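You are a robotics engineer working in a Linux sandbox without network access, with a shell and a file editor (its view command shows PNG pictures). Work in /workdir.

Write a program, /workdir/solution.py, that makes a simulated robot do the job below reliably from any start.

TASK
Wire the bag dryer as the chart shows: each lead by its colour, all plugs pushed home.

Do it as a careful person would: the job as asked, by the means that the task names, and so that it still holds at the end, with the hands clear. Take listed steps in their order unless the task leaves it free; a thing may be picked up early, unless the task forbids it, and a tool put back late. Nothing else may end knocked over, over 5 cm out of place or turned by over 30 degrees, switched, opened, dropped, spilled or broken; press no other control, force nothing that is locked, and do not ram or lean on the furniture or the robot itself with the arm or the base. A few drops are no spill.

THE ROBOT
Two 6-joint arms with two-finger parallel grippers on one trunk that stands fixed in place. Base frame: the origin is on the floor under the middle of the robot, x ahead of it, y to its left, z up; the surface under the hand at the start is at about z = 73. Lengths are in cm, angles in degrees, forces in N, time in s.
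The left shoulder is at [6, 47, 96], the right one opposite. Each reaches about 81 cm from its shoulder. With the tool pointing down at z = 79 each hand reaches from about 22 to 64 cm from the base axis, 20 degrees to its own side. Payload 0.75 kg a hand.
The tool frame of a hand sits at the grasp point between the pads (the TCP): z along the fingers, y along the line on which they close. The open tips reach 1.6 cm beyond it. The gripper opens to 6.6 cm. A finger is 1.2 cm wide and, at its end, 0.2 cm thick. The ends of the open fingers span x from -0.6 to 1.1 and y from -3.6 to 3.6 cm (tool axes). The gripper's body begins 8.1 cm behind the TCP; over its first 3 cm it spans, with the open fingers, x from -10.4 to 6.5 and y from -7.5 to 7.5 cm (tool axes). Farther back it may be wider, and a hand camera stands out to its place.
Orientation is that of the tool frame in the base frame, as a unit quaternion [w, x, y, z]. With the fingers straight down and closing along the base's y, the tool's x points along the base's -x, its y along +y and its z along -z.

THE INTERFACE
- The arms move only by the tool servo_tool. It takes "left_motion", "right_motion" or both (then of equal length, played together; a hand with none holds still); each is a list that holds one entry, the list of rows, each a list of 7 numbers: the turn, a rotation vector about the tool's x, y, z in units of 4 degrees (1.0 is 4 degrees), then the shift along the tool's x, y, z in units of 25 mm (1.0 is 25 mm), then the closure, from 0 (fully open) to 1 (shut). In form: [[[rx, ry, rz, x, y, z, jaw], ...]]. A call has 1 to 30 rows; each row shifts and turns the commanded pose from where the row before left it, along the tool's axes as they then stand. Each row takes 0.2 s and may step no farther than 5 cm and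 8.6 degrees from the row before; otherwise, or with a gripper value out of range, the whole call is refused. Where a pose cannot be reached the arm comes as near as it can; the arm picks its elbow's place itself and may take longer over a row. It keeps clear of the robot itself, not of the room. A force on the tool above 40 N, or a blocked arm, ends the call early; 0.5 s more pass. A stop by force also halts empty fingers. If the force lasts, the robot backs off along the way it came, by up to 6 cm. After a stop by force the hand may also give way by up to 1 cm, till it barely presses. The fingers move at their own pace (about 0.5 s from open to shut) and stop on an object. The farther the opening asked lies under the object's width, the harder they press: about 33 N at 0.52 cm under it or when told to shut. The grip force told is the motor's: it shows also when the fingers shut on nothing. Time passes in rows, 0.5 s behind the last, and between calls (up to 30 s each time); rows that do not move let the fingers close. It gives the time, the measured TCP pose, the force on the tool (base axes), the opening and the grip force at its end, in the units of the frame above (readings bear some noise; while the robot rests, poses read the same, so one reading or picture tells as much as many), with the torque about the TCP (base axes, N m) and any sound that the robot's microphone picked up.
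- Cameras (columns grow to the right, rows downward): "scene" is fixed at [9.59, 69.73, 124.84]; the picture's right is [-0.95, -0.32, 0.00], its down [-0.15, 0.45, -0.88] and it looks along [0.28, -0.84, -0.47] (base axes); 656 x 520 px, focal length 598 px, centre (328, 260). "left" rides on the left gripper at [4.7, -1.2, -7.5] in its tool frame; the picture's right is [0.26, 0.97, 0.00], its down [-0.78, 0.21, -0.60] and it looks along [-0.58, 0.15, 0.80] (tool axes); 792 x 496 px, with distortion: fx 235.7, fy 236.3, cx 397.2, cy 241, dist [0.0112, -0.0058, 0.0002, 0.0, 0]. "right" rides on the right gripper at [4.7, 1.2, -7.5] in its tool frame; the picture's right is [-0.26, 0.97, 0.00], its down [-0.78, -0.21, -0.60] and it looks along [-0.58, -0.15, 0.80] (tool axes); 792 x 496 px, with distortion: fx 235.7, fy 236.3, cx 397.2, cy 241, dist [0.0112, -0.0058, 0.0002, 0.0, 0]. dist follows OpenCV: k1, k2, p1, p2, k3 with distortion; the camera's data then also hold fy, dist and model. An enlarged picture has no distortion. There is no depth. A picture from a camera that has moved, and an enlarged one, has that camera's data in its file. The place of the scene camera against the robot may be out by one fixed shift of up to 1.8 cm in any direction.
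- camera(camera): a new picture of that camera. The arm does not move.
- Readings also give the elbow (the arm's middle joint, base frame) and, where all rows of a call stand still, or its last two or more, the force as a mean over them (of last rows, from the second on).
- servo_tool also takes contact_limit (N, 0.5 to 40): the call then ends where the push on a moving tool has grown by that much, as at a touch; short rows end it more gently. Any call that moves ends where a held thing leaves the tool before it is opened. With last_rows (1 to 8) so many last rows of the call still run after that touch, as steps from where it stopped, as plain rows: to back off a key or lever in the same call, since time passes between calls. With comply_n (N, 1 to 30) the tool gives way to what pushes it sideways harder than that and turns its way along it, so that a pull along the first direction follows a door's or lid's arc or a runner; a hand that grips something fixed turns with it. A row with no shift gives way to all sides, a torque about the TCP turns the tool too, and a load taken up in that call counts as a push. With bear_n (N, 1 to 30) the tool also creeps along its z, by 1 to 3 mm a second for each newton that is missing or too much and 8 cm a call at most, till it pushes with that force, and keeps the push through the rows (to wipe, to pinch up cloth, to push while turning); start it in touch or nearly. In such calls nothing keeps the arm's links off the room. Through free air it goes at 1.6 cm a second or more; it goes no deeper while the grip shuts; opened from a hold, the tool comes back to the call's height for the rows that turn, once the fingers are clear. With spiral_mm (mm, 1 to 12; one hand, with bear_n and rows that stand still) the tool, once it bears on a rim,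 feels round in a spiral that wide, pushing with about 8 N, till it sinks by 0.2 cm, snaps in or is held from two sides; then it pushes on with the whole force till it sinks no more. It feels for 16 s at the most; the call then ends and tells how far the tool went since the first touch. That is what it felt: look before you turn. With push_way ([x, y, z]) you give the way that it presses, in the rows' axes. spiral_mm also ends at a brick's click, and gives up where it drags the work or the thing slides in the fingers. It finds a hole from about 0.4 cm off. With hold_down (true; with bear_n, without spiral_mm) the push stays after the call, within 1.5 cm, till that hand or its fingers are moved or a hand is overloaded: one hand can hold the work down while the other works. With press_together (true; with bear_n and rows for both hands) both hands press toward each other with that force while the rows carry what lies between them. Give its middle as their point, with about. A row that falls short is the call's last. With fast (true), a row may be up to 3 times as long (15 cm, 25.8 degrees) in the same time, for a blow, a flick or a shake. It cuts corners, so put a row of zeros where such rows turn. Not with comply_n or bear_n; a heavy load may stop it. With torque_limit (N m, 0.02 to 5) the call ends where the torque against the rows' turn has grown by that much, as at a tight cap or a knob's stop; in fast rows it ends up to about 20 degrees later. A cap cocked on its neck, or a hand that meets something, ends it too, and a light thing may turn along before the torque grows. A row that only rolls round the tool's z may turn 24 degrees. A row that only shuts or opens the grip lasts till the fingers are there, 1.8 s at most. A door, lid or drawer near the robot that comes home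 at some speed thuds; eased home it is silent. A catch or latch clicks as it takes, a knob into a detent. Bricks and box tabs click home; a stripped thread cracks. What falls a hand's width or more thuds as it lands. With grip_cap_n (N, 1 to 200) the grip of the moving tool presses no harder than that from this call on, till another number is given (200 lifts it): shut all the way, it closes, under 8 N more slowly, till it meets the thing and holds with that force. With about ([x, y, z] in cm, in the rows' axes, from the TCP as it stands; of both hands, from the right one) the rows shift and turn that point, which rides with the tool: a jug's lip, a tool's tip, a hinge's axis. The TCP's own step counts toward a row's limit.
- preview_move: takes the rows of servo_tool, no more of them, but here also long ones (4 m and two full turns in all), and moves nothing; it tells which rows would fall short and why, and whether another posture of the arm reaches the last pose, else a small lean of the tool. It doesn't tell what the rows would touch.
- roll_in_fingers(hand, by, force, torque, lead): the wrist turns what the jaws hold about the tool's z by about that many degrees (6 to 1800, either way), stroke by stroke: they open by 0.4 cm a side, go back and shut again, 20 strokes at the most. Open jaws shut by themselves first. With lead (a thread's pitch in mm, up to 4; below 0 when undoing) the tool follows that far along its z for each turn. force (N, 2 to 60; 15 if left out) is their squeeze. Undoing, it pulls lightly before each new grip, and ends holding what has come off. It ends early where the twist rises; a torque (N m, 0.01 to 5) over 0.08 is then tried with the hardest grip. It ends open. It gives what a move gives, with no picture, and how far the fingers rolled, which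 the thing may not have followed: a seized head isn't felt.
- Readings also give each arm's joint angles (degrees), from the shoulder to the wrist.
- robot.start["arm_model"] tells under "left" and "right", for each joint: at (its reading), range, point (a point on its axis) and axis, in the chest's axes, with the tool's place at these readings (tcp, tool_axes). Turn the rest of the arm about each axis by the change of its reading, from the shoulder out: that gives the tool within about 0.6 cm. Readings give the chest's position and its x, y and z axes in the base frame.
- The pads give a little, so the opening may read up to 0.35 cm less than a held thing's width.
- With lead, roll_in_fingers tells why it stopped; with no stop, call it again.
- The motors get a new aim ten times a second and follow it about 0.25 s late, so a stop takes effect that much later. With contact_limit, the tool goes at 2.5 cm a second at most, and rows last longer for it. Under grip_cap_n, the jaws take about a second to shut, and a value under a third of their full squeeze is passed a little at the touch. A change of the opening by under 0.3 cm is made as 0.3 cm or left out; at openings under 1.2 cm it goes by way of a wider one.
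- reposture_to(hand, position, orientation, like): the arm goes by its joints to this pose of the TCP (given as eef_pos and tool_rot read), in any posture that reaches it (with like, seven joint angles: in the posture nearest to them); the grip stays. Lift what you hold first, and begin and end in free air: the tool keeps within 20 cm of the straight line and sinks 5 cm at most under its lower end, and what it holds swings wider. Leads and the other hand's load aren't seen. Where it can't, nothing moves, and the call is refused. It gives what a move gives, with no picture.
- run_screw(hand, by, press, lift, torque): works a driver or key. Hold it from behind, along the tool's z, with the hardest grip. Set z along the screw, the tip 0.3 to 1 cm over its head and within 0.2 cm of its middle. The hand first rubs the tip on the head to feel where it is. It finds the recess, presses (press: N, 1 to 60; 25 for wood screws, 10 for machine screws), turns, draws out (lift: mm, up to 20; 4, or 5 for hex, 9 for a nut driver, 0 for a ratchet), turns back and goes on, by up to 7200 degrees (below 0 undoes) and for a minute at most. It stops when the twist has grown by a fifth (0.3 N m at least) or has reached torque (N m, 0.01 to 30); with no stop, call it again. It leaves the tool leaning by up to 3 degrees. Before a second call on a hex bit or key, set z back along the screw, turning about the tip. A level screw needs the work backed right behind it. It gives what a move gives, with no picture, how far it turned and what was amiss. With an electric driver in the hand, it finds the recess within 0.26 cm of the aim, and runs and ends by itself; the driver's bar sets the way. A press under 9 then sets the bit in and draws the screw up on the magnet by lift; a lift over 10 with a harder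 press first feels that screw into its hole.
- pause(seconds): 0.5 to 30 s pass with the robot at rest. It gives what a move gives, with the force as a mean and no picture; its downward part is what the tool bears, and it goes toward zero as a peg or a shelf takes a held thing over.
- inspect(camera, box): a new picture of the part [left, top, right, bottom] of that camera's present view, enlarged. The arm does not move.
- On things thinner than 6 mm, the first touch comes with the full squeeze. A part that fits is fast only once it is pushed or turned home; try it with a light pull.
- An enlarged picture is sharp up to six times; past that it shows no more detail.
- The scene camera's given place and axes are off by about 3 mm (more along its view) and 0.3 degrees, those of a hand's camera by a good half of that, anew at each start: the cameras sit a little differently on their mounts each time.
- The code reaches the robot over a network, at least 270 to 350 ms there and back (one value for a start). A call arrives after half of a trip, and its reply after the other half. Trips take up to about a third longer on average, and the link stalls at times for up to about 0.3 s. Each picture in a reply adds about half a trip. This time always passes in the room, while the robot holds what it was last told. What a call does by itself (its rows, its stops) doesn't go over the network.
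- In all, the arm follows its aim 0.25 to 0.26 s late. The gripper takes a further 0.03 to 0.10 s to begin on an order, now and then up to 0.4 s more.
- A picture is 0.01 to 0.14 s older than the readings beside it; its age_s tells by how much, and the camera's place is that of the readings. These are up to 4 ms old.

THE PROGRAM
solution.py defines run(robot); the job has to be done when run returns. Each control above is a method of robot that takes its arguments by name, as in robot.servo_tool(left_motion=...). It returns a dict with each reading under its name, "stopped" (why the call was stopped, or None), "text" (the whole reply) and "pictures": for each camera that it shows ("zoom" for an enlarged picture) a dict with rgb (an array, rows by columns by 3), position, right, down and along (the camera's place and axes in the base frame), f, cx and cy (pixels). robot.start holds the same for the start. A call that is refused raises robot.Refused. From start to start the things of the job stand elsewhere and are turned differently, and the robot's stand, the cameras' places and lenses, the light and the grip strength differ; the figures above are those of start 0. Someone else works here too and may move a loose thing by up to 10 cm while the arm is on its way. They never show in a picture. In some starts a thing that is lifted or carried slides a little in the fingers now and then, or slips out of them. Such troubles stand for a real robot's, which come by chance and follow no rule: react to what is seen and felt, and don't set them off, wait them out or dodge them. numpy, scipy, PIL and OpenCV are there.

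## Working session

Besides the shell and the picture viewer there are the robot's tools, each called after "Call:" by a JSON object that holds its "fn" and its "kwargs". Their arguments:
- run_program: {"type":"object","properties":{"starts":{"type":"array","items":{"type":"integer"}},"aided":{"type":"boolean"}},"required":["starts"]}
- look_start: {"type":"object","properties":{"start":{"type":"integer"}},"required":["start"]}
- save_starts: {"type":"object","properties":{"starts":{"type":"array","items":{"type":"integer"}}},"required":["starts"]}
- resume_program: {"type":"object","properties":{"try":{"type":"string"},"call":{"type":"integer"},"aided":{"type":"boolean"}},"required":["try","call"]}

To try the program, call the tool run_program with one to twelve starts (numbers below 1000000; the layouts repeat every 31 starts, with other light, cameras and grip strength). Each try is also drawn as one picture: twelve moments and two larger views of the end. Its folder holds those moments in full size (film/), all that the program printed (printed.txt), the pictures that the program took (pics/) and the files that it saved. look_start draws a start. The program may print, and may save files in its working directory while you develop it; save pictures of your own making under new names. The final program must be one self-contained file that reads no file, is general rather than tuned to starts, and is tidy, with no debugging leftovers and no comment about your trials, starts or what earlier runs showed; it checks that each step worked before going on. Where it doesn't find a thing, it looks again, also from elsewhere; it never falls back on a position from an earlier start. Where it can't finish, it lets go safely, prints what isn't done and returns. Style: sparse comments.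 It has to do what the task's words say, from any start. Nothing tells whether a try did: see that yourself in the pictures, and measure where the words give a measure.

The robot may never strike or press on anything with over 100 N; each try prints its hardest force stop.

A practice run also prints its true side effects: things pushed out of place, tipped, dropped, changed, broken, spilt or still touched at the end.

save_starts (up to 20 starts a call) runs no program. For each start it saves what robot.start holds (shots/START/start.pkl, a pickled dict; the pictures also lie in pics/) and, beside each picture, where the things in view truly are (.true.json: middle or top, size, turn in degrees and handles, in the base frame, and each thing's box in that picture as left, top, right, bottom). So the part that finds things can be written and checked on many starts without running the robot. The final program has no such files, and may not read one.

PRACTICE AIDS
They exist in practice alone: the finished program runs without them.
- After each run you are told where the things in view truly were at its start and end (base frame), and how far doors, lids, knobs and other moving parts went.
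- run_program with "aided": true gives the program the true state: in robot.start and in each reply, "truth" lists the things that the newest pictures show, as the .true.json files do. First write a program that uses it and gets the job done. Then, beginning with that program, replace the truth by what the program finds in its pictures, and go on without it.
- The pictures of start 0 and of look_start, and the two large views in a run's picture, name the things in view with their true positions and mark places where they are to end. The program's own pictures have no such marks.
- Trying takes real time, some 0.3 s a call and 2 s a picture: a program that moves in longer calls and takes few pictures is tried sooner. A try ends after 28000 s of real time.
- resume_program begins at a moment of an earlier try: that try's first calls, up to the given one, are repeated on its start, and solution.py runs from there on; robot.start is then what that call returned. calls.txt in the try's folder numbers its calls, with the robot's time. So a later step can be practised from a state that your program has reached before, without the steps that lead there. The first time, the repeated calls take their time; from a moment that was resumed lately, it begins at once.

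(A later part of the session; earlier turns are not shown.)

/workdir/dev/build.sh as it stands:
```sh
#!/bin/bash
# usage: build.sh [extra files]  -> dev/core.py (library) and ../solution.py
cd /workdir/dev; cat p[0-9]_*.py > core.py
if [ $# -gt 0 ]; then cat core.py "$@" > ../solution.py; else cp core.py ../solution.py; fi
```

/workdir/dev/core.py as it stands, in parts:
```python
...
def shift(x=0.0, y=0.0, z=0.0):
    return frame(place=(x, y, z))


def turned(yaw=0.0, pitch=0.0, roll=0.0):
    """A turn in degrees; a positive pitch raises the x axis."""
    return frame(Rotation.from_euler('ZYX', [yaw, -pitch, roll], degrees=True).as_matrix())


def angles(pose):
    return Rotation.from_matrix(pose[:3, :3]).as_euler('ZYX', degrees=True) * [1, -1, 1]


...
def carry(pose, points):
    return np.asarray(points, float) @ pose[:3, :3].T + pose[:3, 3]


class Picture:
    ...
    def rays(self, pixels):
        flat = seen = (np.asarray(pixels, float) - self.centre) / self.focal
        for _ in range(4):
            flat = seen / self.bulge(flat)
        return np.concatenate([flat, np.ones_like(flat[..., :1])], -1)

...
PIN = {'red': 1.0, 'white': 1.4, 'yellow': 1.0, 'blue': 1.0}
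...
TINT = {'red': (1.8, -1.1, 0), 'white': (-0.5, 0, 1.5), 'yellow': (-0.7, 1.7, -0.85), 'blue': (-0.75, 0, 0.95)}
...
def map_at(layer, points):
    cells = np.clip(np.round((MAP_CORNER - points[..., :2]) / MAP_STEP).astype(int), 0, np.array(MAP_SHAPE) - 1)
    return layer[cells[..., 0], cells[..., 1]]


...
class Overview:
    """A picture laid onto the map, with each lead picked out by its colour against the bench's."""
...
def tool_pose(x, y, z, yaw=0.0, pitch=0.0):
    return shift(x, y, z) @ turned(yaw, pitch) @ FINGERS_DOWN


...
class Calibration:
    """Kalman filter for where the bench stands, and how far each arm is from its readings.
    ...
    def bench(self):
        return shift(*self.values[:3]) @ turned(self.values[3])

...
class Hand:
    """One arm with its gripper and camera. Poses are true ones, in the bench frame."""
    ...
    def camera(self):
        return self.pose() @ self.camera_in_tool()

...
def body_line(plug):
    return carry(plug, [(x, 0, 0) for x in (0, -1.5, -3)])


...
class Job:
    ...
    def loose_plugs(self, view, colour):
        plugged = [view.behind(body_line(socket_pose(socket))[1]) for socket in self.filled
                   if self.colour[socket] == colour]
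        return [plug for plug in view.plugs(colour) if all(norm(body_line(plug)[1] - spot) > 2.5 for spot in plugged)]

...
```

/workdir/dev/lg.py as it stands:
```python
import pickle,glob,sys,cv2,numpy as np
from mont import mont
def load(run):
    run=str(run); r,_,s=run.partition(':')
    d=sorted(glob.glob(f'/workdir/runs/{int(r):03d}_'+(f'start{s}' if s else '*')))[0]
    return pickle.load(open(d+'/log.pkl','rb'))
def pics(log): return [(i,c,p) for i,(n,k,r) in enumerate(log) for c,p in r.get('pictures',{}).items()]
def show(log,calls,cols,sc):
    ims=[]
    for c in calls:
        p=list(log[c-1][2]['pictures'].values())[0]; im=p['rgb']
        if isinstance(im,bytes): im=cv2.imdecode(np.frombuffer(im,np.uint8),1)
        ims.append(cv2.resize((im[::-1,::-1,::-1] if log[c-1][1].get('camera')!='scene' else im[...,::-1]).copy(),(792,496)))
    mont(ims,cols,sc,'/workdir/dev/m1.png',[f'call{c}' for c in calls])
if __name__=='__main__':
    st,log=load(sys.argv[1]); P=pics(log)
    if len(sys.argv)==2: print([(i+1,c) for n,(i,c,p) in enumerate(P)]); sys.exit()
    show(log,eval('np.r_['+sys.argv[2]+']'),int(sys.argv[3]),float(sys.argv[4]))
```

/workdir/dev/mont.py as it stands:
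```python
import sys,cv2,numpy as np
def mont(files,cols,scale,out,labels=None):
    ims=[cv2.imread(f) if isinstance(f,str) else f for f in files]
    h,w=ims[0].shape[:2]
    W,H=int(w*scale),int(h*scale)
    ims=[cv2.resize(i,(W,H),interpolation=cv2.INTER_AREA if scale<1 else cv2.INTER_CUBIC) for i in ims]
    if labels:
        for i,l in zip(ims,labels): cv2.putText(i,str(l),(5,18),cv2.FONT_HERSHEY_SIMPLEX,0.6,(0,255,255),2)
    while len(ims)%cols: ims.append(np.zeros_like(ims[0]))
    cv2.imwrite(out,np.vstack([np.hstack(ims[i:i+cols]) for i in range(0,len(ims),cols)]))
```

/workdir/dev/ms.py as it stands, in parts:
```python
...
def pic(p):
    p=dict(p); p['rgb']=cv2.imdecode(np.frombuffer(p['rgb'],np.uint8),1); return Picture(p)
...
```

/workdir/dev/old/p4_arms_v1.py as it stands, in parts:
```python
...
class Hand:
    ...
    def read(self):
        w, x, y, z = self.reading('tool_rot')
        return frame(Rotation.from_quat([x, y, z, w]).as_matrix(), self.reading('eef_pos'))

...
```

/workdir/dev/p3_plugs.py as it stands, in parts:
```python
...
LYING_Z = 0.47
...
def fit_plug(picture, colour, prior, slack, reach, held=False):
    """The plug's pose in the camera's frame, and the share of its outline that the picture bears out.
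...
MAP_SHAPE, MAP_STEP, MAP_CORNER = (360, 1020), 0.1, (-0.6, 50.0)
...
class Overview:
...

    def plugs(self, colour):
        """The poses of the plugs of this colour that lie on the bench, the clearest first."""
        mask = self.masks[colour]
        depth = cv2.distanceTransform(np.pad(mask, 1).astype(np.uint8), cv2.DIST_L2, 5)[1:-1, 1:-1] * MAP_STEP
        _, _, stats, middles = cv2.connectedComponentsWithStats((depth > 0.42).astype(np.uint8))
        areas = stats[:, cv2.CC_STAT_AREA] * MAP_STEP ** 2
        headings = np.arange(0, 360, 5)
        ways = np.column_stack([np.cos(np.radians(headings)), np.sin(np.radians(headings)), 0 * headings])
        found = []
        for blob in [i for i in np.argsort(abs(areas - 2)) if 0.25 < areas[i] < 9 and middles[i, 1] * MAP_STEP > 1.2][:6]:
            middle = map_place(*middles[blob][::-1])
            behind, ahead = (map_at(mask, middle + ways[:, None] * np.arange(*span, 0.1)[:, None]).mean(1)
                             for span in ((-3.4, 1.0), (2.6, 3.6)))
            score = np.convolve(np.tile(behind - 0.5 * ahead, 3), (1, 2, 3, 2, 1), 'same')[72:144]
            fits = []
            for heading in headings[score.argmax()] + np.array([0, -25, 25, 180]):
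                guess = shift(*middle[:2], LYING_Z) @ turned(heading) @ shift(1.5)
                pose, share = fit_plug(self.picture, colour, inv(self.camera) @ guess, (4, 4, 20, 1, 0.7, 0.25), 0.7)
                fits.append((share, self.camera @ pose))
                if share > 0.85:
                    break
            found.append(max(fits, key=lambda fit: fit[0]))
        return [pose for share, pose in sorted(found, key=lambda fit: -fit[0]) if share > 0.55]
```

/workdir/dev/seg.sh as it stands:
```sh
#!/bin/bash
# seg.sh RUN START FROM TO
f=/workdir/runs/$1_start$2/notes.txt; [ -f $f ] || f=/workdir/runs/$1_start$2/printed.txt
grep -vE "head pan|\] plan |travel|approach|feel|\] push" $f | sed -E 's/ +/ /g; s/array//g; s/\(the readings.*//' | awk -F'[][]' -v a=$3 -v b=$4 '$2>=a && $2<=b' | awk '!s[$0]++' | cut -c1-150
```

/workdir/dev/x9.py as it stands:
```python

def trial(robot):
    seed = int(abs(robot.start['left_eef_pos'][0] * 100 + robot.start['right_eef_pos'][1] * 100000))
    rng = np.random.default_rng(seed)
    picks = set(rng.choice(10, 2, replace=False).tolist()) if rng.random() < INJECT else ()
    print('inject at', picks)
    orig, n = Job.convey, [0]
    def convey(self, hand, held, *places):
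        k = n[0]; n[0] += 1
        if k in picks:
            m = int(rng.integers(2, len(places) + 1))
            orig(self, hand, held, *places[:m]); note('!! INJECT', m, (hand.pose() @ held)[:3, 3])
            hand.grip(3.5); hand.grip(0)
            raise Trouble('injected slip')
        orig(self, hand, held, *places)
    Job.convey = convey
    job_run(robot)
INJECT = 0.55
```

```bash
cd /workdir/dev; cp core.py core19.py; cat x9.py | sed 's/job_run/run/' >> core19.py; cat > offv.py <<'EOF'
import sys,pickle,inspect,numpy as np,cv2,importlib,io,contextlib
C=importlib.import_module('core'+sys.argv[1].split(':')[0])
from lg import load
class End(Exception): pass
class Fake:
    class Refused(Exception): pass
    def __init__(s,st,log): s.start=st; s.log=log; s.i=0; s.png=None
    def __getattr__(s,name):
        def call(**kw):
            if s.i>=len(s.log): raise End
            n,k,r=s.log[s.i]; s.i+=1
            assert n==name,(n,name,s.i)
            r=dict(r); P={}
            for c,p in r.get('pictures',{}).items():
                s.png=p; P[c]=dict(p,rgb=cv2.imdecode(np.frombuffer(p['rgb'],np.uint8),1))
            r['pictures']=P
            return r
        return call
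st,log=load(sys.argv[1]); F=Fake(st,log); out=[]; J=[]
ji=C.Job.__init__
def jinit(self,robot): ji(self,robot); J.append(self)
C.Job.__init__=jinit
oi=C.Overview.__init__
def init(self,picture,camera):
    oi(self,picture,camera); j=J[0]
    out.append(dict(call=F.i,who=inspect.stack()[1].function,side=j.hand.side,shot=F.png,camera=camera,truth=log[F.i-1][2].get('truth'),filled=set(j.filled),colour=dict(j.colour),plugs=dict(j.plugs),leads={k:np.packbits(v) for k,v in j.leads.items()},bench=j.calibration.bench(),values=j.calibration.values))
C.Overview.__init__=init
try:
    with contextlib.redirect_stdout(io.StringIO()): getattr(C,'trial',C.run)(F)
except End: pass
print(len(out),F.i,len(log)); pickle.dump(out,open(f'views_{sys.argv[1].replace(":","_")}.pkl','wb'))
EOF
export OMP_NUM_THREADS=1 OPENBLAS_NUM_THREADS=1; time ( (for s in 94 219 379 628 1032 1282 1779 1997 2433 2651 3086 3243; do echo 19:$s; done; for s in 10 25 4 21 27 28 3 18; do echo 18:$s; done) | xargs -n1 -P2 sh -c 'python3 offv.py $0 2>&1 | tail -1' | tr '\n' ';')
```

```text
19 321 321;21 324 324;33 416 416;29 367 367;25 410 410;41 534 534;19 325 325;21 381 381;29 417 417;20 328 328;35 356 356;29 423 423;22 378 378;24 393 393;24 349 349;18 364 364;30 361 361;21 396 396;21 400 400;18 316 316;
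real	3m59.783s
user	7m48.638s
sys	0m5.397s
```

```bash
cd /workdir/dev; cat > vs.py <<'EOF'
import pickle,glob,sys,cv2,numpy as np
from core import *
from ms import pic
np.set_printoptions(precision=2,suppress=True,linewidth=190)
def views(pattern='views_*.pkl'):
    for f in sorted(glob.glob(pattern)):
        V=pickle.load(open(f,'rb')); b=V[-1]['values']
        T=shift(48 if b[0]<50.5 else 53,round(b[1]/5)*5,73.15)
        for v in V:
            v['run']=f[6:-4]; v['true']={c:[] for c in TINT}
            for t in v['truth'] or []:
                if t['name'].endswith(' plug'):
                    c=t['name'][:-5]; v['true'][c].append(inv(T)@shift(*t['centre'])@turned(t['yaw']+90,t['tilt']-90)@shift(-(PIN[c]-3.8)/2))
            yield v
def job(v):
    j=Job.__new__(Job); j.colour=v['colour']; j.filled=v['filled']; return j
EOF
cat > t44.py <<'EOF'
from vs import *
from collections import Counter
N=Counter(); part=int(sys.argv[1])
for i,v in enumerate(views()):
    if i%2!=part or v['who']!='survey': continue
    o=Overview(pic(v['shot']),v['camera']); j=job(v)
    for c in TINT:
        n=sum(1 for s in v['colour'] if v['colour'][s]==c and s not in v['filled'])
        if not n: continue
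        seen=j.loose_plugs(o,c)[:n]; tr=[t for t in v['true'][c] if t[2,3]<2]
        for p in seen:
            t=min(tr,key=lambda t:norm(body_line(t)[1]-body_line(p)[1]),default=None)
            d=99 if t is None else norm(body_line(t)[1]-body_line(p)[1]); a=0 if t is None else (angles(p)[0]-angles(t)[0]+180)%360-180
            kind='ok' if d<1.2 and abs(a)<15 else 'off' if d<3 and abs(a)<60 else 'reversed' if d<3 else 'false'
            N[kind]+=1
            if kind!='ok': print(kind,v['run'],v['call'],v['side'],c,p[:2,3],round(angles(p)[0]),None if t is None else (t[:2,3],round(angles(t)[0])),'vis',map_at(o.valid,carry(p,[(x,0,0) for x in (1,0,-1.5,-3,-4,-5)])).astype(int),'dist',round(norm(p[:3,3]-o.camera[:3,3])))
        for t in tr:
            if map_at(o.valid,body_line(t)).all() and not any(norm(body_line(t)[1]-body_line(p)[1])<3 for p in seen):
                N['missed']+=1; print('missed',v['run'],v['call'],v['side'],c,t[:2,3],round(angles(t)[0]),'dist',round(norm(t[:3,3]-o.camera[:3,3]))) if norm(t[:3,3]-o.camera[:3,3])<30 else None
print(N)
EOF
export OMP_NUM_THREADS=1 OPENBLAS_NUM_THREADS=1; time (python3 t44.py 0 > o0.txt & python3 t44.py 1 > o1.txt; wait); sort o0.txt o1.txt | sed 's/array//g; s/  */ /g'
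```

```text
Counter({'ok': 351, 'reversed': 7, 'off': 3, 'missed': 2})
Counter({'ok': 467, 'reversed': 10, 'off': 7, 'missed': 4, 'false': 4})
false 19_1779 55 right white [-2.39 -1.06] -109 (([-8. , 9.6]), 5) vis [1 1 1 1 1 1] dist 34
false 19_1779 84 right white [-1.51 0.56] 81 (([-8. , 9.6]), 5) vis [1 1 1 1 1 0] dist 36
false 19_2651 90 right white [-1.37 2.3 ] 74 (([-10.01, 1.15]), 7) vis [1 1 1 1 1 1] dist 36
false 19_628 44 right white [-1.67 -1.21] -91 (([-13.3, 5.4]), -5) vis [1 1 1 0 0 0] dist 28
missed 19_1282 378 left white [-11.94 5.31] -14 dist 27
missed 19_3086 327 left red [-0.46 8.84] 48 dist 29
missed 19_3086 329 left red [-0.46 8.84] 48 dist 26
off 19_1032 131 right blue [-5.46 -5.62] 10 (([-3.71, -6.09]), -8) vis [0 1 1 1 1 1] dist 31
off 19_1032 149 right blue [-5.37 -5.6 ] 10 (([-3.71, -6.07]), -7) vis [0 1 1 1 1 1] dist 31
off 19_1032 175 right blue [-5.02 -5.76] -4 (([-3.71, -6.07]), -7) vis [0 1 1 1 1 1] dist 32
off 19_1032 24 right blue [-5.47 -5.65] 9 (([-3.71, -6.09]), -8) vis [0 1 1 1 1 1] dist 31
off 19_1032 95 right blue [-5.29 -5.62] 10 (([-3.71, -6.09]), -8) vis [0 1 1 1 1 1] dist 31
off 19_1282 132 right blue [-4.75 -5.57] -27 (([-3.51, -6.54]), -32) vis [0 1 1 1 1 1] dist 32
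off 19_1282 216 left blue [-2.59 -2.72] 7 (([-0.88, -3.48]), -20) vis [0 1 1 1 1 1] dist 36
off 19_379 27 right blue [-5.36 -4.5 ] 7 (([-3.53, -4.97]), -11) vis [0 1 1 1 1 1] dist 32
off 19_379 90 right blue [-4.87 -4.73] -16 (([-3.53, -4.97]), -11) vis [0 1 1 1 1 1] dist 32
off 19_628 281 right blue [-5.56 -5.42] 5 (([-3.84, -6.01]), -13) vis [0 1 1 1 1 1] dist 31
reversed 18_10 29 right red [-16.59 1.61] -97 (([-15.87, 1.97]), -18) vis [1 1 1 1 1 1] dist 29
reversed 18_28 24 right yellow [-6.98 -6.66] 149 (([-4.44, -8.28]), -34) vis [1 1 0 1 1 1] dist 30
reversed 18_3 22 left blue [-5.9 5.03] 162 (([-3. , 4.75]), -2) vis [1 1 1 0 0 0] dist 31
reversed 18_4 168 left red [-6.79 5.96] -164 (([-4.05, 6.79]), 16) vis [1 1 1 0 0 0] dist 30
reversed 18_4 185 left red [-7.34 5.85] -167 (([-4.06, 6.71]), 17) vis [1 1 1 0 0 0] dist 30
reversed 19_1282 185 left blue [-4.14 -1.98] 145 (([-0.88, -3.48]), -20) vis [1 1 1 1 0 0] dist 35
reversed 19_1282 87 right blue [-7. -6.25] -175 (([-3.3, -6.3]), -4) vis [1 1 1 0 0 0] dist 30
reversed 19_2433 197 left blue [-9.32 -5.93] -176 (([-6.6 , -5.83]), 3) vis [1 1 1 1 1 1] dist 43
reversed 19_2433 235 right red [-4.9 26.66] -96 (([-4.01, 27.61]), -8) vis [1 1 0 0 0 0] dist 40
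reversed 19_3086 274 left red [-6.89 6.61] -168 (([-4.04, 7.21]), 13) vis [1 1 0 0 0 1] dist 30
reversed 19_3086 315 left red [-2.42 6.78] -132 (([-0.46, 8.84]), 48) vis [1 1 1 1 1 1] dist 28
reversed 19_3086 317 left red [-2.44 6.78] -133 (([-0.46, 8.84]), 48) vis [1 1 1 1 1 1] dist 27
reversed 19_3086 323 left red [-2.43 6.8 ] -134 (([-0.46, 8.84]), 48) vis [1 1 1 1 1 1] dist 27
reversed 19_3086 331 left red [-2.49 6.78] -134 (([-0.46, 8.84]), 48) vis [1 1 1 1 1 1] dist 39
reversed 19_3243 104 right yellow [-5.81 -6.34] 157 (([-3.12, -7.47]), -24) vis [1 1 0 1 1 1] dist 31
reversed 19_379 164 right blue [-7.05 -4.46] 173 (([-3.53, -4.97]), -11) vis [1 1 1 0 0 0] dist 31
reversed 19_379 59 right blue [-7. -4.4] 173 (([-3.53, -4.97]), -11) vis [1 1 1 0 0 0] dist 30
real	0m24.750s
user	0m43.885s
sys	0m1.132s
```

```bash
cd /workdir/dev; python3 - <<'EOF'
s=open('p3_plugs.py').read()
old=s[s.index("            fits = []\n"):]
new='''            fits = []
            for heading in headings[score.argmax()] + np.array([0, 180, -25, 25]):
                guess = shift(*middle[:2], LYING_Z) @ turned(heading) @ shift(1.5)
                pose, share = fit_plug(self.picture, colour, inv(self.camera) @ guess, (4, 4, 20, 1, 0.7, 0.25), 0.7)
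                pose = self.camera @ pose
                tail, nose = (self.cord_along(colour, pose, *span) for span in ((-3.4, -5.2), (0.8, 2.0)))
                if share > 0.55 and tail > 0.35:
                    fits.append((share + 0.3 * (tail - nose) + 0.08 * pose[0, 0], pose))
                    if fits[-1][0] > 1.15:
                        break
            found += sorted(fits, key=lambda fit: -fit[0])[:1]
        return [pose for _, pose in sorted(found, key=lambda fit: -fit[0])]
'''
s=s.replace(old,new)
s=s.replace('''    def plugs(self, colour):''','''    def cord_along(self, colour, plug, start, end):
        """The share of this stretch of the plug's axis that shows the colour; what is hidden counts half."""
        points = carry(plug, np.linspace([(start, y, 0) for y in np.linspace(-0.4, 0.4, 5)],
                                         [(end, y, 0) for y in np.linspace(-0.7, 0.7, 5)], 10))
        cells = np.where(map_at(self.valid, points), map_at(self.masks[colour], points), 0.5)
        return (cells * (points[..., 0] < MAP_CORNER[0])).max(1).mean()

    def plugs(self, colour):''')
open('p3_plugs.py','w').write(s)
EOF
./build.sh d_log.py x9.py
export OMP_NUM_THREADS=1 OPENBLAS_NUM_THREADS=1; time (python3 t44.py 0 > o0.txt & python3 t44.py 1 > o1.txt; wait); sort o0.txt o1.txt | sed 's/array//g; s/  */ /g' | grep -v "^off.*blue"
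python3 - <<'EOF'
from vs import *
v=[v for v in views('views_19_3086.pkl') if v['call']==274][0]
st=pickle.load(open('../shots/0/start.pkl','rb')) if 0 else None
from lg import load
st,log=load('19:3086')
class R: start=st
h=Hand(R,'left',Calibration())
for view in ((-19,15,17,0,20),(-20.5,15,19,0,25),(-20,15,18,0,26),(-21,15,18,0,28)):
    T=tool_pose(*view); C=T@h.mount; e=C[:3,3]
    f=lambda p:(e+(p-e)*(e[2]-.6)/(e[2]-p[2]))[:2]
    print(view,e,[f(carry(T,(1.1,y,1.6))) for y in (3.3,-3.3)],[f(carry(C,h.lens.rays([u,0]))) for u in (100,250,396,550,700)])
EOF
```

```text
Counter({'ok': 355, 'off': 3, 'missed': 2, 'reversed': 1})
Counter({'ok': 472, 'reversed': 6, 'missed': 4, 'false': 3, 'off': 2})
false 19_1779 84 right white [-1.51 0.56] 81 (([-8. , 9.6]), 5) vis [1 1 1 1 1 0] dist 36
false 19_2651 90 right white [-1.37 2.3 ] 74 (([-10.01, 1.15]), 7) vis [1 1 1 1 1 1] dist 36
false 19_628 44 right white [-1.67 -1.21] -91 (([-13.3, 5.4]), -5) vis [1 1 1 0 0 0] dist 28
missed 19_1282 378 left white [-11.94 5.31] -14 dist 27
missed 19_3086 327 left red [-0.46 8.84] 48 dist 29
missed 19_3086 329 left red [-0.46 8.84] 48 dist 26
off 18_4 185 left red [-5.28 6.27] 14 (([-4.06, 6.71]), 17) vis [0 1 1 1 1 1] dist 31
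reversed 18_10 29 right red [-16.59 1.61] -97 (([-15.87, 1.97]), -18) vis [1 1 1 1 1 1] dist 29
reversed 18_3 22 left blue [-5.9 5.03] 162 (([-3. , 4.75]), -2) vis [1 1 1 0 0 0] dist 31
reversed 19_1032 95 right blue [-7.27 -5.78] 179 (([-3.71, -6.09]), -8) vis [1 1 1 0 0 0] dist 30
reversed 19_1282 216 left blue [-4.13 -2. ] 144 (([-0.88, -3.48]), -20) vis [1 1 1 0 0 0] dist 35
reversed 19_2433 235 right red [-4.9 26.66] -96 (([-4.01, 27.61]), -8) vis [1 1 0 0 0 0] dist 40
reversed 19_3086 274 left red [-6.89 6.61] -168 (([-4.04, 7.21]), 13) vis [1 1 0 0 0 1] dist 30
reversed 19_379 164 right blue [-7.05 -4.46] 173 (([-3.53, -4.97]), -11) vis [1 1 1 0 0 0] dist 31
(-19, 15, 17, 0, 20) [-25.93  13.71  22.45] [array([-6.73, 27.39]), array([-6.73,  7.72])] [array([-16.09,  -8.04]), array([-18.84,   3.04]), array([-21.43,  12.8 ]), array([-23.98,  22.31]), array([-26.47,  30.96])]
(-20.5, 15, 19, 0, 25) [-27.88  13.71  23.83] [array([-3.57, 29.53]), array([-3.57,  6.79])] [array([-14.88, -10.45]), array([-18.03,   1.99]), array([-20.94,  12.72]), array([-23.74,  22.96]), array([-26.42,  32.07])]
(-20, 15, 18, 0, 26) [-27.46  13.71  22.7 ] [array([-3.51, 29.04]), array([-3.51,  7.  ])] [array([-14.58,  -9.5 ]), array([-17.63,   2.47]), array([-20.44,  12.77]), array([-23.12,  22.54]), array([-25.69,  31.2 ])]
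(-21, 15, 18, 0, 28) [-28.62  13.71  22.43] [array([-3.23, 29.46]), array([-3.23,  6.82])] [array([-14.85,  -9.72]), array([-17.98,   2.43]), array([-20.83,  12.77]), array([-23.54,  22.5 ]), array([-26.1 ,  31.05])]
real	0m27.126s
user	0m47.903s
sys	0m1.305s
```

```bash
cd /workdir/dev; cat > jumps.py <<'EOF'
import glob,pickle,sys,numpy as np
for d in sorted(glob.glob('/workdir/runs/%s_*'%sys.argv[1])):
    try: st,log=pickle.load(open(d+'/log.pkl','rb'))
    except Exception: continue
    last={}; shut=-9; out=[]
    for c,(n,k,r) in enumerate(log,1):
        if 'left_eef_pos' not in r: continue
        if min(r['left_eef_pos'][2],r['right_eef_pos'][2])<82: shut=c
        for t in r.get('truth') or []:
            if t['name'].endswith('lead'):
                p=np.array(t['centre']); q=last.get(t['name'])
                if q and q[1]>shut and np.linalg.norm(p-q[0])>.7: out.append((c,t['name'],(p-q[0]).round(1).tolist()))
                last[t['name']]=(p,c)
        if r['stopped'] and 'force' not in r['stopped']: out.append((c,r['stopped'][:80]))
    print(d[-12:],out) if out else None
EOF
python3 jumps.py '01[789]'; python3 - <<'EOF'
from lg import load
st,log=load('19:1997'); print(st.keys()); print({k:(v['position'],v['rgb'].shape,v['f']) for k,v in st['pictures'].items()}); print(st['text'][:1500])
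EOF
```

```text
19_start2433 [(215, 'yellow lead', [-0.4, 0.2, -3.7])]
dict_keys(['stopped', 'text', 't', 'left_eef_pos', 'left_tool_rot', 'left_force', 'left_wrist_torque', 'left_grip_width', 'left_grasp_force', 'left_joint angles', 'left_elbow', 'right_eef_pos', 'right_tool_rot', 'right_force', 'right_wrist_torque', 'right_grip_width', 'right_grasp_force', 'right_joint angles', 'right_elbow', 'chest position', 'chest axes', 'head pan, tilt', 'truth', 'pictures', 'arm_model'])
{'scene': (array([-12.67,   1.9 , 148.1 ]), (520, 656, 3), 310.8), 'right': (array([ 30.09,  -4.94, 105.85]), (496, 792, 3), 235.7), 'left': (array([ 32.01,  18.57, 110.4 ]), (496, 792, 3), 235.7)}
t: 0.0
left_eef_pos: [36.73, 19.85, 102.88]
left_tool_rot: [-0.006, 0.003, 1.0, 0.006]
left_force: [-0.5, -1.0, 0.4]
left_wrist_torque: [0.01, 0.02, 0.01]
left_grip_width: 6.6
left_grasp_force: 0.1
left_joint angles: [41.5, 10.6, 0.0, 82.3, -0.1, 88.1, 41.2]
left_elbow: [14.49, 39.39, 124.41]
right_eef_pos: [34.66, -6.25, 98.22]
right_tool_rot: [-0.005, -0.003, 1.0, -0.007]
right_force: [-0.8, -0.1, 0.5]
right_wrist_torque: [-0.02, 0.02, 0.0]
right_grip_width: 6.6
right_grasp_force: 0.1
right_joint angles: [54.9, 30.0, 0.0, 61.5, 0.1, 89.5, 54.5]
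right_elbow: [17.59, -30.5, 118.99]
chest position: [0.01, -0.01, 96.01]
chest axes: [[1.0, 0.0, 0.0], [0.0, 1.0, 0.0], [0.0, 0.0, 1.0]]
head pan, tilt: [13.3, 54.9]
```

```bash
cd /workdir/dev; ./seg.sh 019 2433 196 240 | grep -v "seen [rw]"; python3 - <<'EOF'
from lg import *
import glob
for d in sorted(glob.glob('../runs/019_*')):
    st,log=pickle.load(open(d+'/log.pkl','rb'))
    p=st['pictures']['left']; print(d[-6:],round(p['f'],1),p['rgb'].shape,np.round(p['position']-np.array(st['left_eef_pos']),1),p.get('dist'),p.get('model'),np.round(p['along'],2))
st,log=load('19:2433')
print([(i+1,c) for (i,c,p) in pics(log) if 195<i<240])
for c in range(197,236):
    n,k,r=log[c-1]
    y=[t['centre'] for t in r.get('truth') or [] if t['name']=='yellow lead']
    if n=='servo_tool': print(c,r['right_eef_pos'],r['right_force'],r['right_grip_width'],y)
EOF
```

```text
[197] seen blue 1 ('4', ([-9.32, -5.93, 0.44]), -176)
[197] === next connect 4
[197] free 4 -2.55 [-4. -9.68 0.47]
[201] measure [-9.3 -5.9 0.64] [-177.16 0.85 -0.33] 0.84
[201] room 2.14
[207] down [-0. 0.05 -0.03] [ 1.1 -0.4 -0.4]
[216] seen blue 1 ('4', ([-11.83, -6.9 , 0.33]), 32)
[216] === next connect 4
[219] measure [-11.88 -6.9 0.46] [33.29 -0.32 -0.3 ] 0.82
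[219] room 0.2
[219] free 4 -2.63 [-7. -8.4 0.47]
[223] measure [-11.89 -6.9 0.39] [33.24 -1.92 0.73] 0.87
[223] room 0.0
[226] down [-0.05 0.07 0.06] [-0.1 -0.5 0.3]
[228] !! INJECT 3 [-7.27 -8.65 2.07]
[235] seen blue 1 ('4', ([-6.75, -9.61, 0.34]), -4)
[235] === next connect 4
[238] measure [-6.78 -9.49 0.46] [-3.33 -0.28 -0.27] 0.95
[238] room 2.18
rt1032 235.7 (496, 792, 3) [-4.5 -1.3  7.5] [ 0.0112 -0.0058  0.0002  0.      0.    ] radial [ 0.57  0.16 -0.81]
rt1282 235.7 (496, 792, 3) [-4.6 -1.4  7.5] [ 0.0112 -0.0058  0.0002  0.      0.    ] radial [ 0.57  0.16 -0.81]
rt1779 235.7 (496, 792, 3) [-4.7 -1.2  7.5] [ 0.0112 -0.0058  0.0002  0.      0.    ] radial [ 0.57  0.16 -0.81]
rt1997 235.7 (496, 792, 3) [-4.7 -1.3  7.5] [ 0.0112 -0.0058  0.0002  0.      0.    ] radial [ 0.57  0.16 -0.81]
art219 235.7 (496, 792, 3) [-4.8 -1.3  7.5] [ 0.0112 -0.0058  0.0002  0.      0.    ] radial [ 0.57  0.16 -0.8 ]
rt2433 235.7 (496, 792, 3) [-4.7 -1.4  7.5] [ 0.0112 -0.0058  0.0002  0.      0.    ] radial [ 0.57  0.16 -0.81]
rt2651 235.7 (496, 792, 3) [-4.6 -1.3  7.5] [ 0.0112 -0.0058  0.0002  0.      0.    ] radial [ 0.57  0.16 -0.81]
rt3086 235.7 (496, 792, 3) [-4.6 -1.4  7.5] [ 0.0112 -0.0058  0.0002  0.      0.    ] radial [ 0.57  0.16 -0.8 ]
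rt3243 235.7 (496, 792, 3) [-4.6 -1.2  7.5] [ 0.0112 -0.0058  0.0002  0.      0.    ] radial [ 0.57  0.16 -0.81]
art379 235.7 (496, 792, 3) [-4.7 -1.2  7.5] [ 0.0112 -0.0058  0.0002  0.      0.    ] radial [ 0.57  0.16 -0.81]
art628 235.7 (496, 792, 3) [-4.7 -1.3  7.5] [ 0.0112 -0.0058  0.0002  0.      0.    ] radial [ 0.57  0.16 -0.81]
tart94 235.7 (496, 792, 3) [-4.5 -1.4  7.5] [ 0.0112 -0.0058  0.0002  0.      0.    ] radial [ 0.57  0.16 -0.81]
[(197, 'left'), (200, 'right'), (201, 'zoom'), (216, 'right'), (218, 'right'), (219, 'zoom'), (222, 'right'), (223, 'zoom'), (235, 'right'), (237, 'right'), (238, 'zoom')]
198 [30.31, -34.08, 98.12] [0.0, -0.2, -0.6] 6.59 [[38.4, -4.8, 75.9]]
199 [38.88, -0.45, 78.34] [0.2, 0.8, 0.5] 2.91 [[38.4, -4.8, 75.9]]
202 [39.15, -0.86, 76.36] [-0.3, -0.6, 0.9] 2.3 [[38.4, -4.8, 75.9]]
203 [39.16, -0.64, 76.44] [2.4, 3.8, -2.0] 2.3 [[38.4, -4.8, 75.9]]
204 [39.19, -0.35, 75.68] [0.1, 0.3, 1.5] 2.3 [[38.4, -4.8, 75.9]]
205 [38.93, -0.62, 75.18] [-1.8, -2.8, 1.9] 2.3 [[38.4, -4.8, 75.9]]
206 [38.95, -0.56, 75.16] [-1.0, -2.7, -0.5] 2.3 [[38.4, -4.8, 75.9]]
207 [39.05, -0.51, 75.29] [1.1, -0.4, -0.4] 2.3 [[38.4, -4.8, 75.9]]
208 [39.06, -0.54, 75.34] [-1.0, -2.3, -0.7] 1.18 [[38.4, -4.8, 75.9]]
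209 [34.23, -2.87, 76.23] [0.6, 0.1, 1.5] 1.18 [[37.8, -5.1, 75.9]]
210 [34.05, -2.87, 75.45] [2.5, 0.0, 1.0] 1.18 [[37.8, -5.0, 75.5]]
211 [34.04, -2.87, 75.29] [2.6, 0.3, 1.8] 1.18 [[37.8, -5.0, 75.4]]
212 [34.24, -2.93, 75.33] [3.8, 0.5, 2.7] 2.4 [[37.7, -4.9, 75.5]]
213 [34.08, -3.68, 79.01] [3.4, 3.1, -2.6] 2.43 [[37.6, -5.3, 77.2]]
214 [34.24, -4.0, 84.74] [4.3, 1.1, -4.5] 2.43 [[38.2, -4.9, 79.8]]
215 [27.73, -9.25, 90.54] [0.8, 1.8, -0.5] 6.59 [[37.8, -4.7, 76.1]]
217 [33.14, -2.41, 78.44] [0.3, 0.6, 2.1] 2.91 [[37.8, -4.7, 76.1]]
220 [32.8, -2.65, 85.17] [-0.2, 0.6, -1.7] 2.91 [[37.8, -4.7, 76.1]]
221 [33.98, -2.55, 78.95] [0.6, -0.1, 1.5] 2.91 [[37.8, -4.7, 76.1]]
224 [33.96, -2.7, 76.92] [0.3, -0.4, 1.0] 2.3 [[37.8, -4.7, 76.1]]
225 [33.91, -2.52, 75.67] [0.2, 0.3, 1.9] 2.3 [[37.9, -4.6, 75.7]]
226 [33.86, -2.67, 75.58] [-0.1, -0.5, 0.3] 2.3 [[37.9, -4.6, 75.7]]
227 [33.88, -2.7, 75.47] [0.2, 0.2, 7.8] 1.22 [[37.9, -4.6, 75.8]]
228 [38.2, -3.34, 77.19] [-1.8, -3.1, 0.3] 1.18 [[39.0, -4.7, 76.5]]
229 [38.27, -3.2, 77.29] [-2.5, -3.5, 0.6] 3.46 [[38.1, -5.0, 75.9]]
230 [38.27, -3.18, 77.29] [-1.4, -0.5, 1.2] 0.0 [[38.1, -5.0, 75.9]]
231 [38.27, -3.18, 77.28] [0.1, -0.9, 1.2] 2.5 [[38.1, -5.0, 75.9]]
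232 [37.37, -3.13, 81.07] [1.3, 3.0, -1.8] 2.5 [[38.1, -5.0, 75.9]]
233 [37.48, -3.26, 85.16] [-0.3, -0.3, -2.7] 2.5 [[38.1, -5.0, 75.9]]
234 [33.43, 0.06, 88.0] [0.6, 0.5, -0.7] 6.59 [[38.1, -5.0, 75.9]]
```

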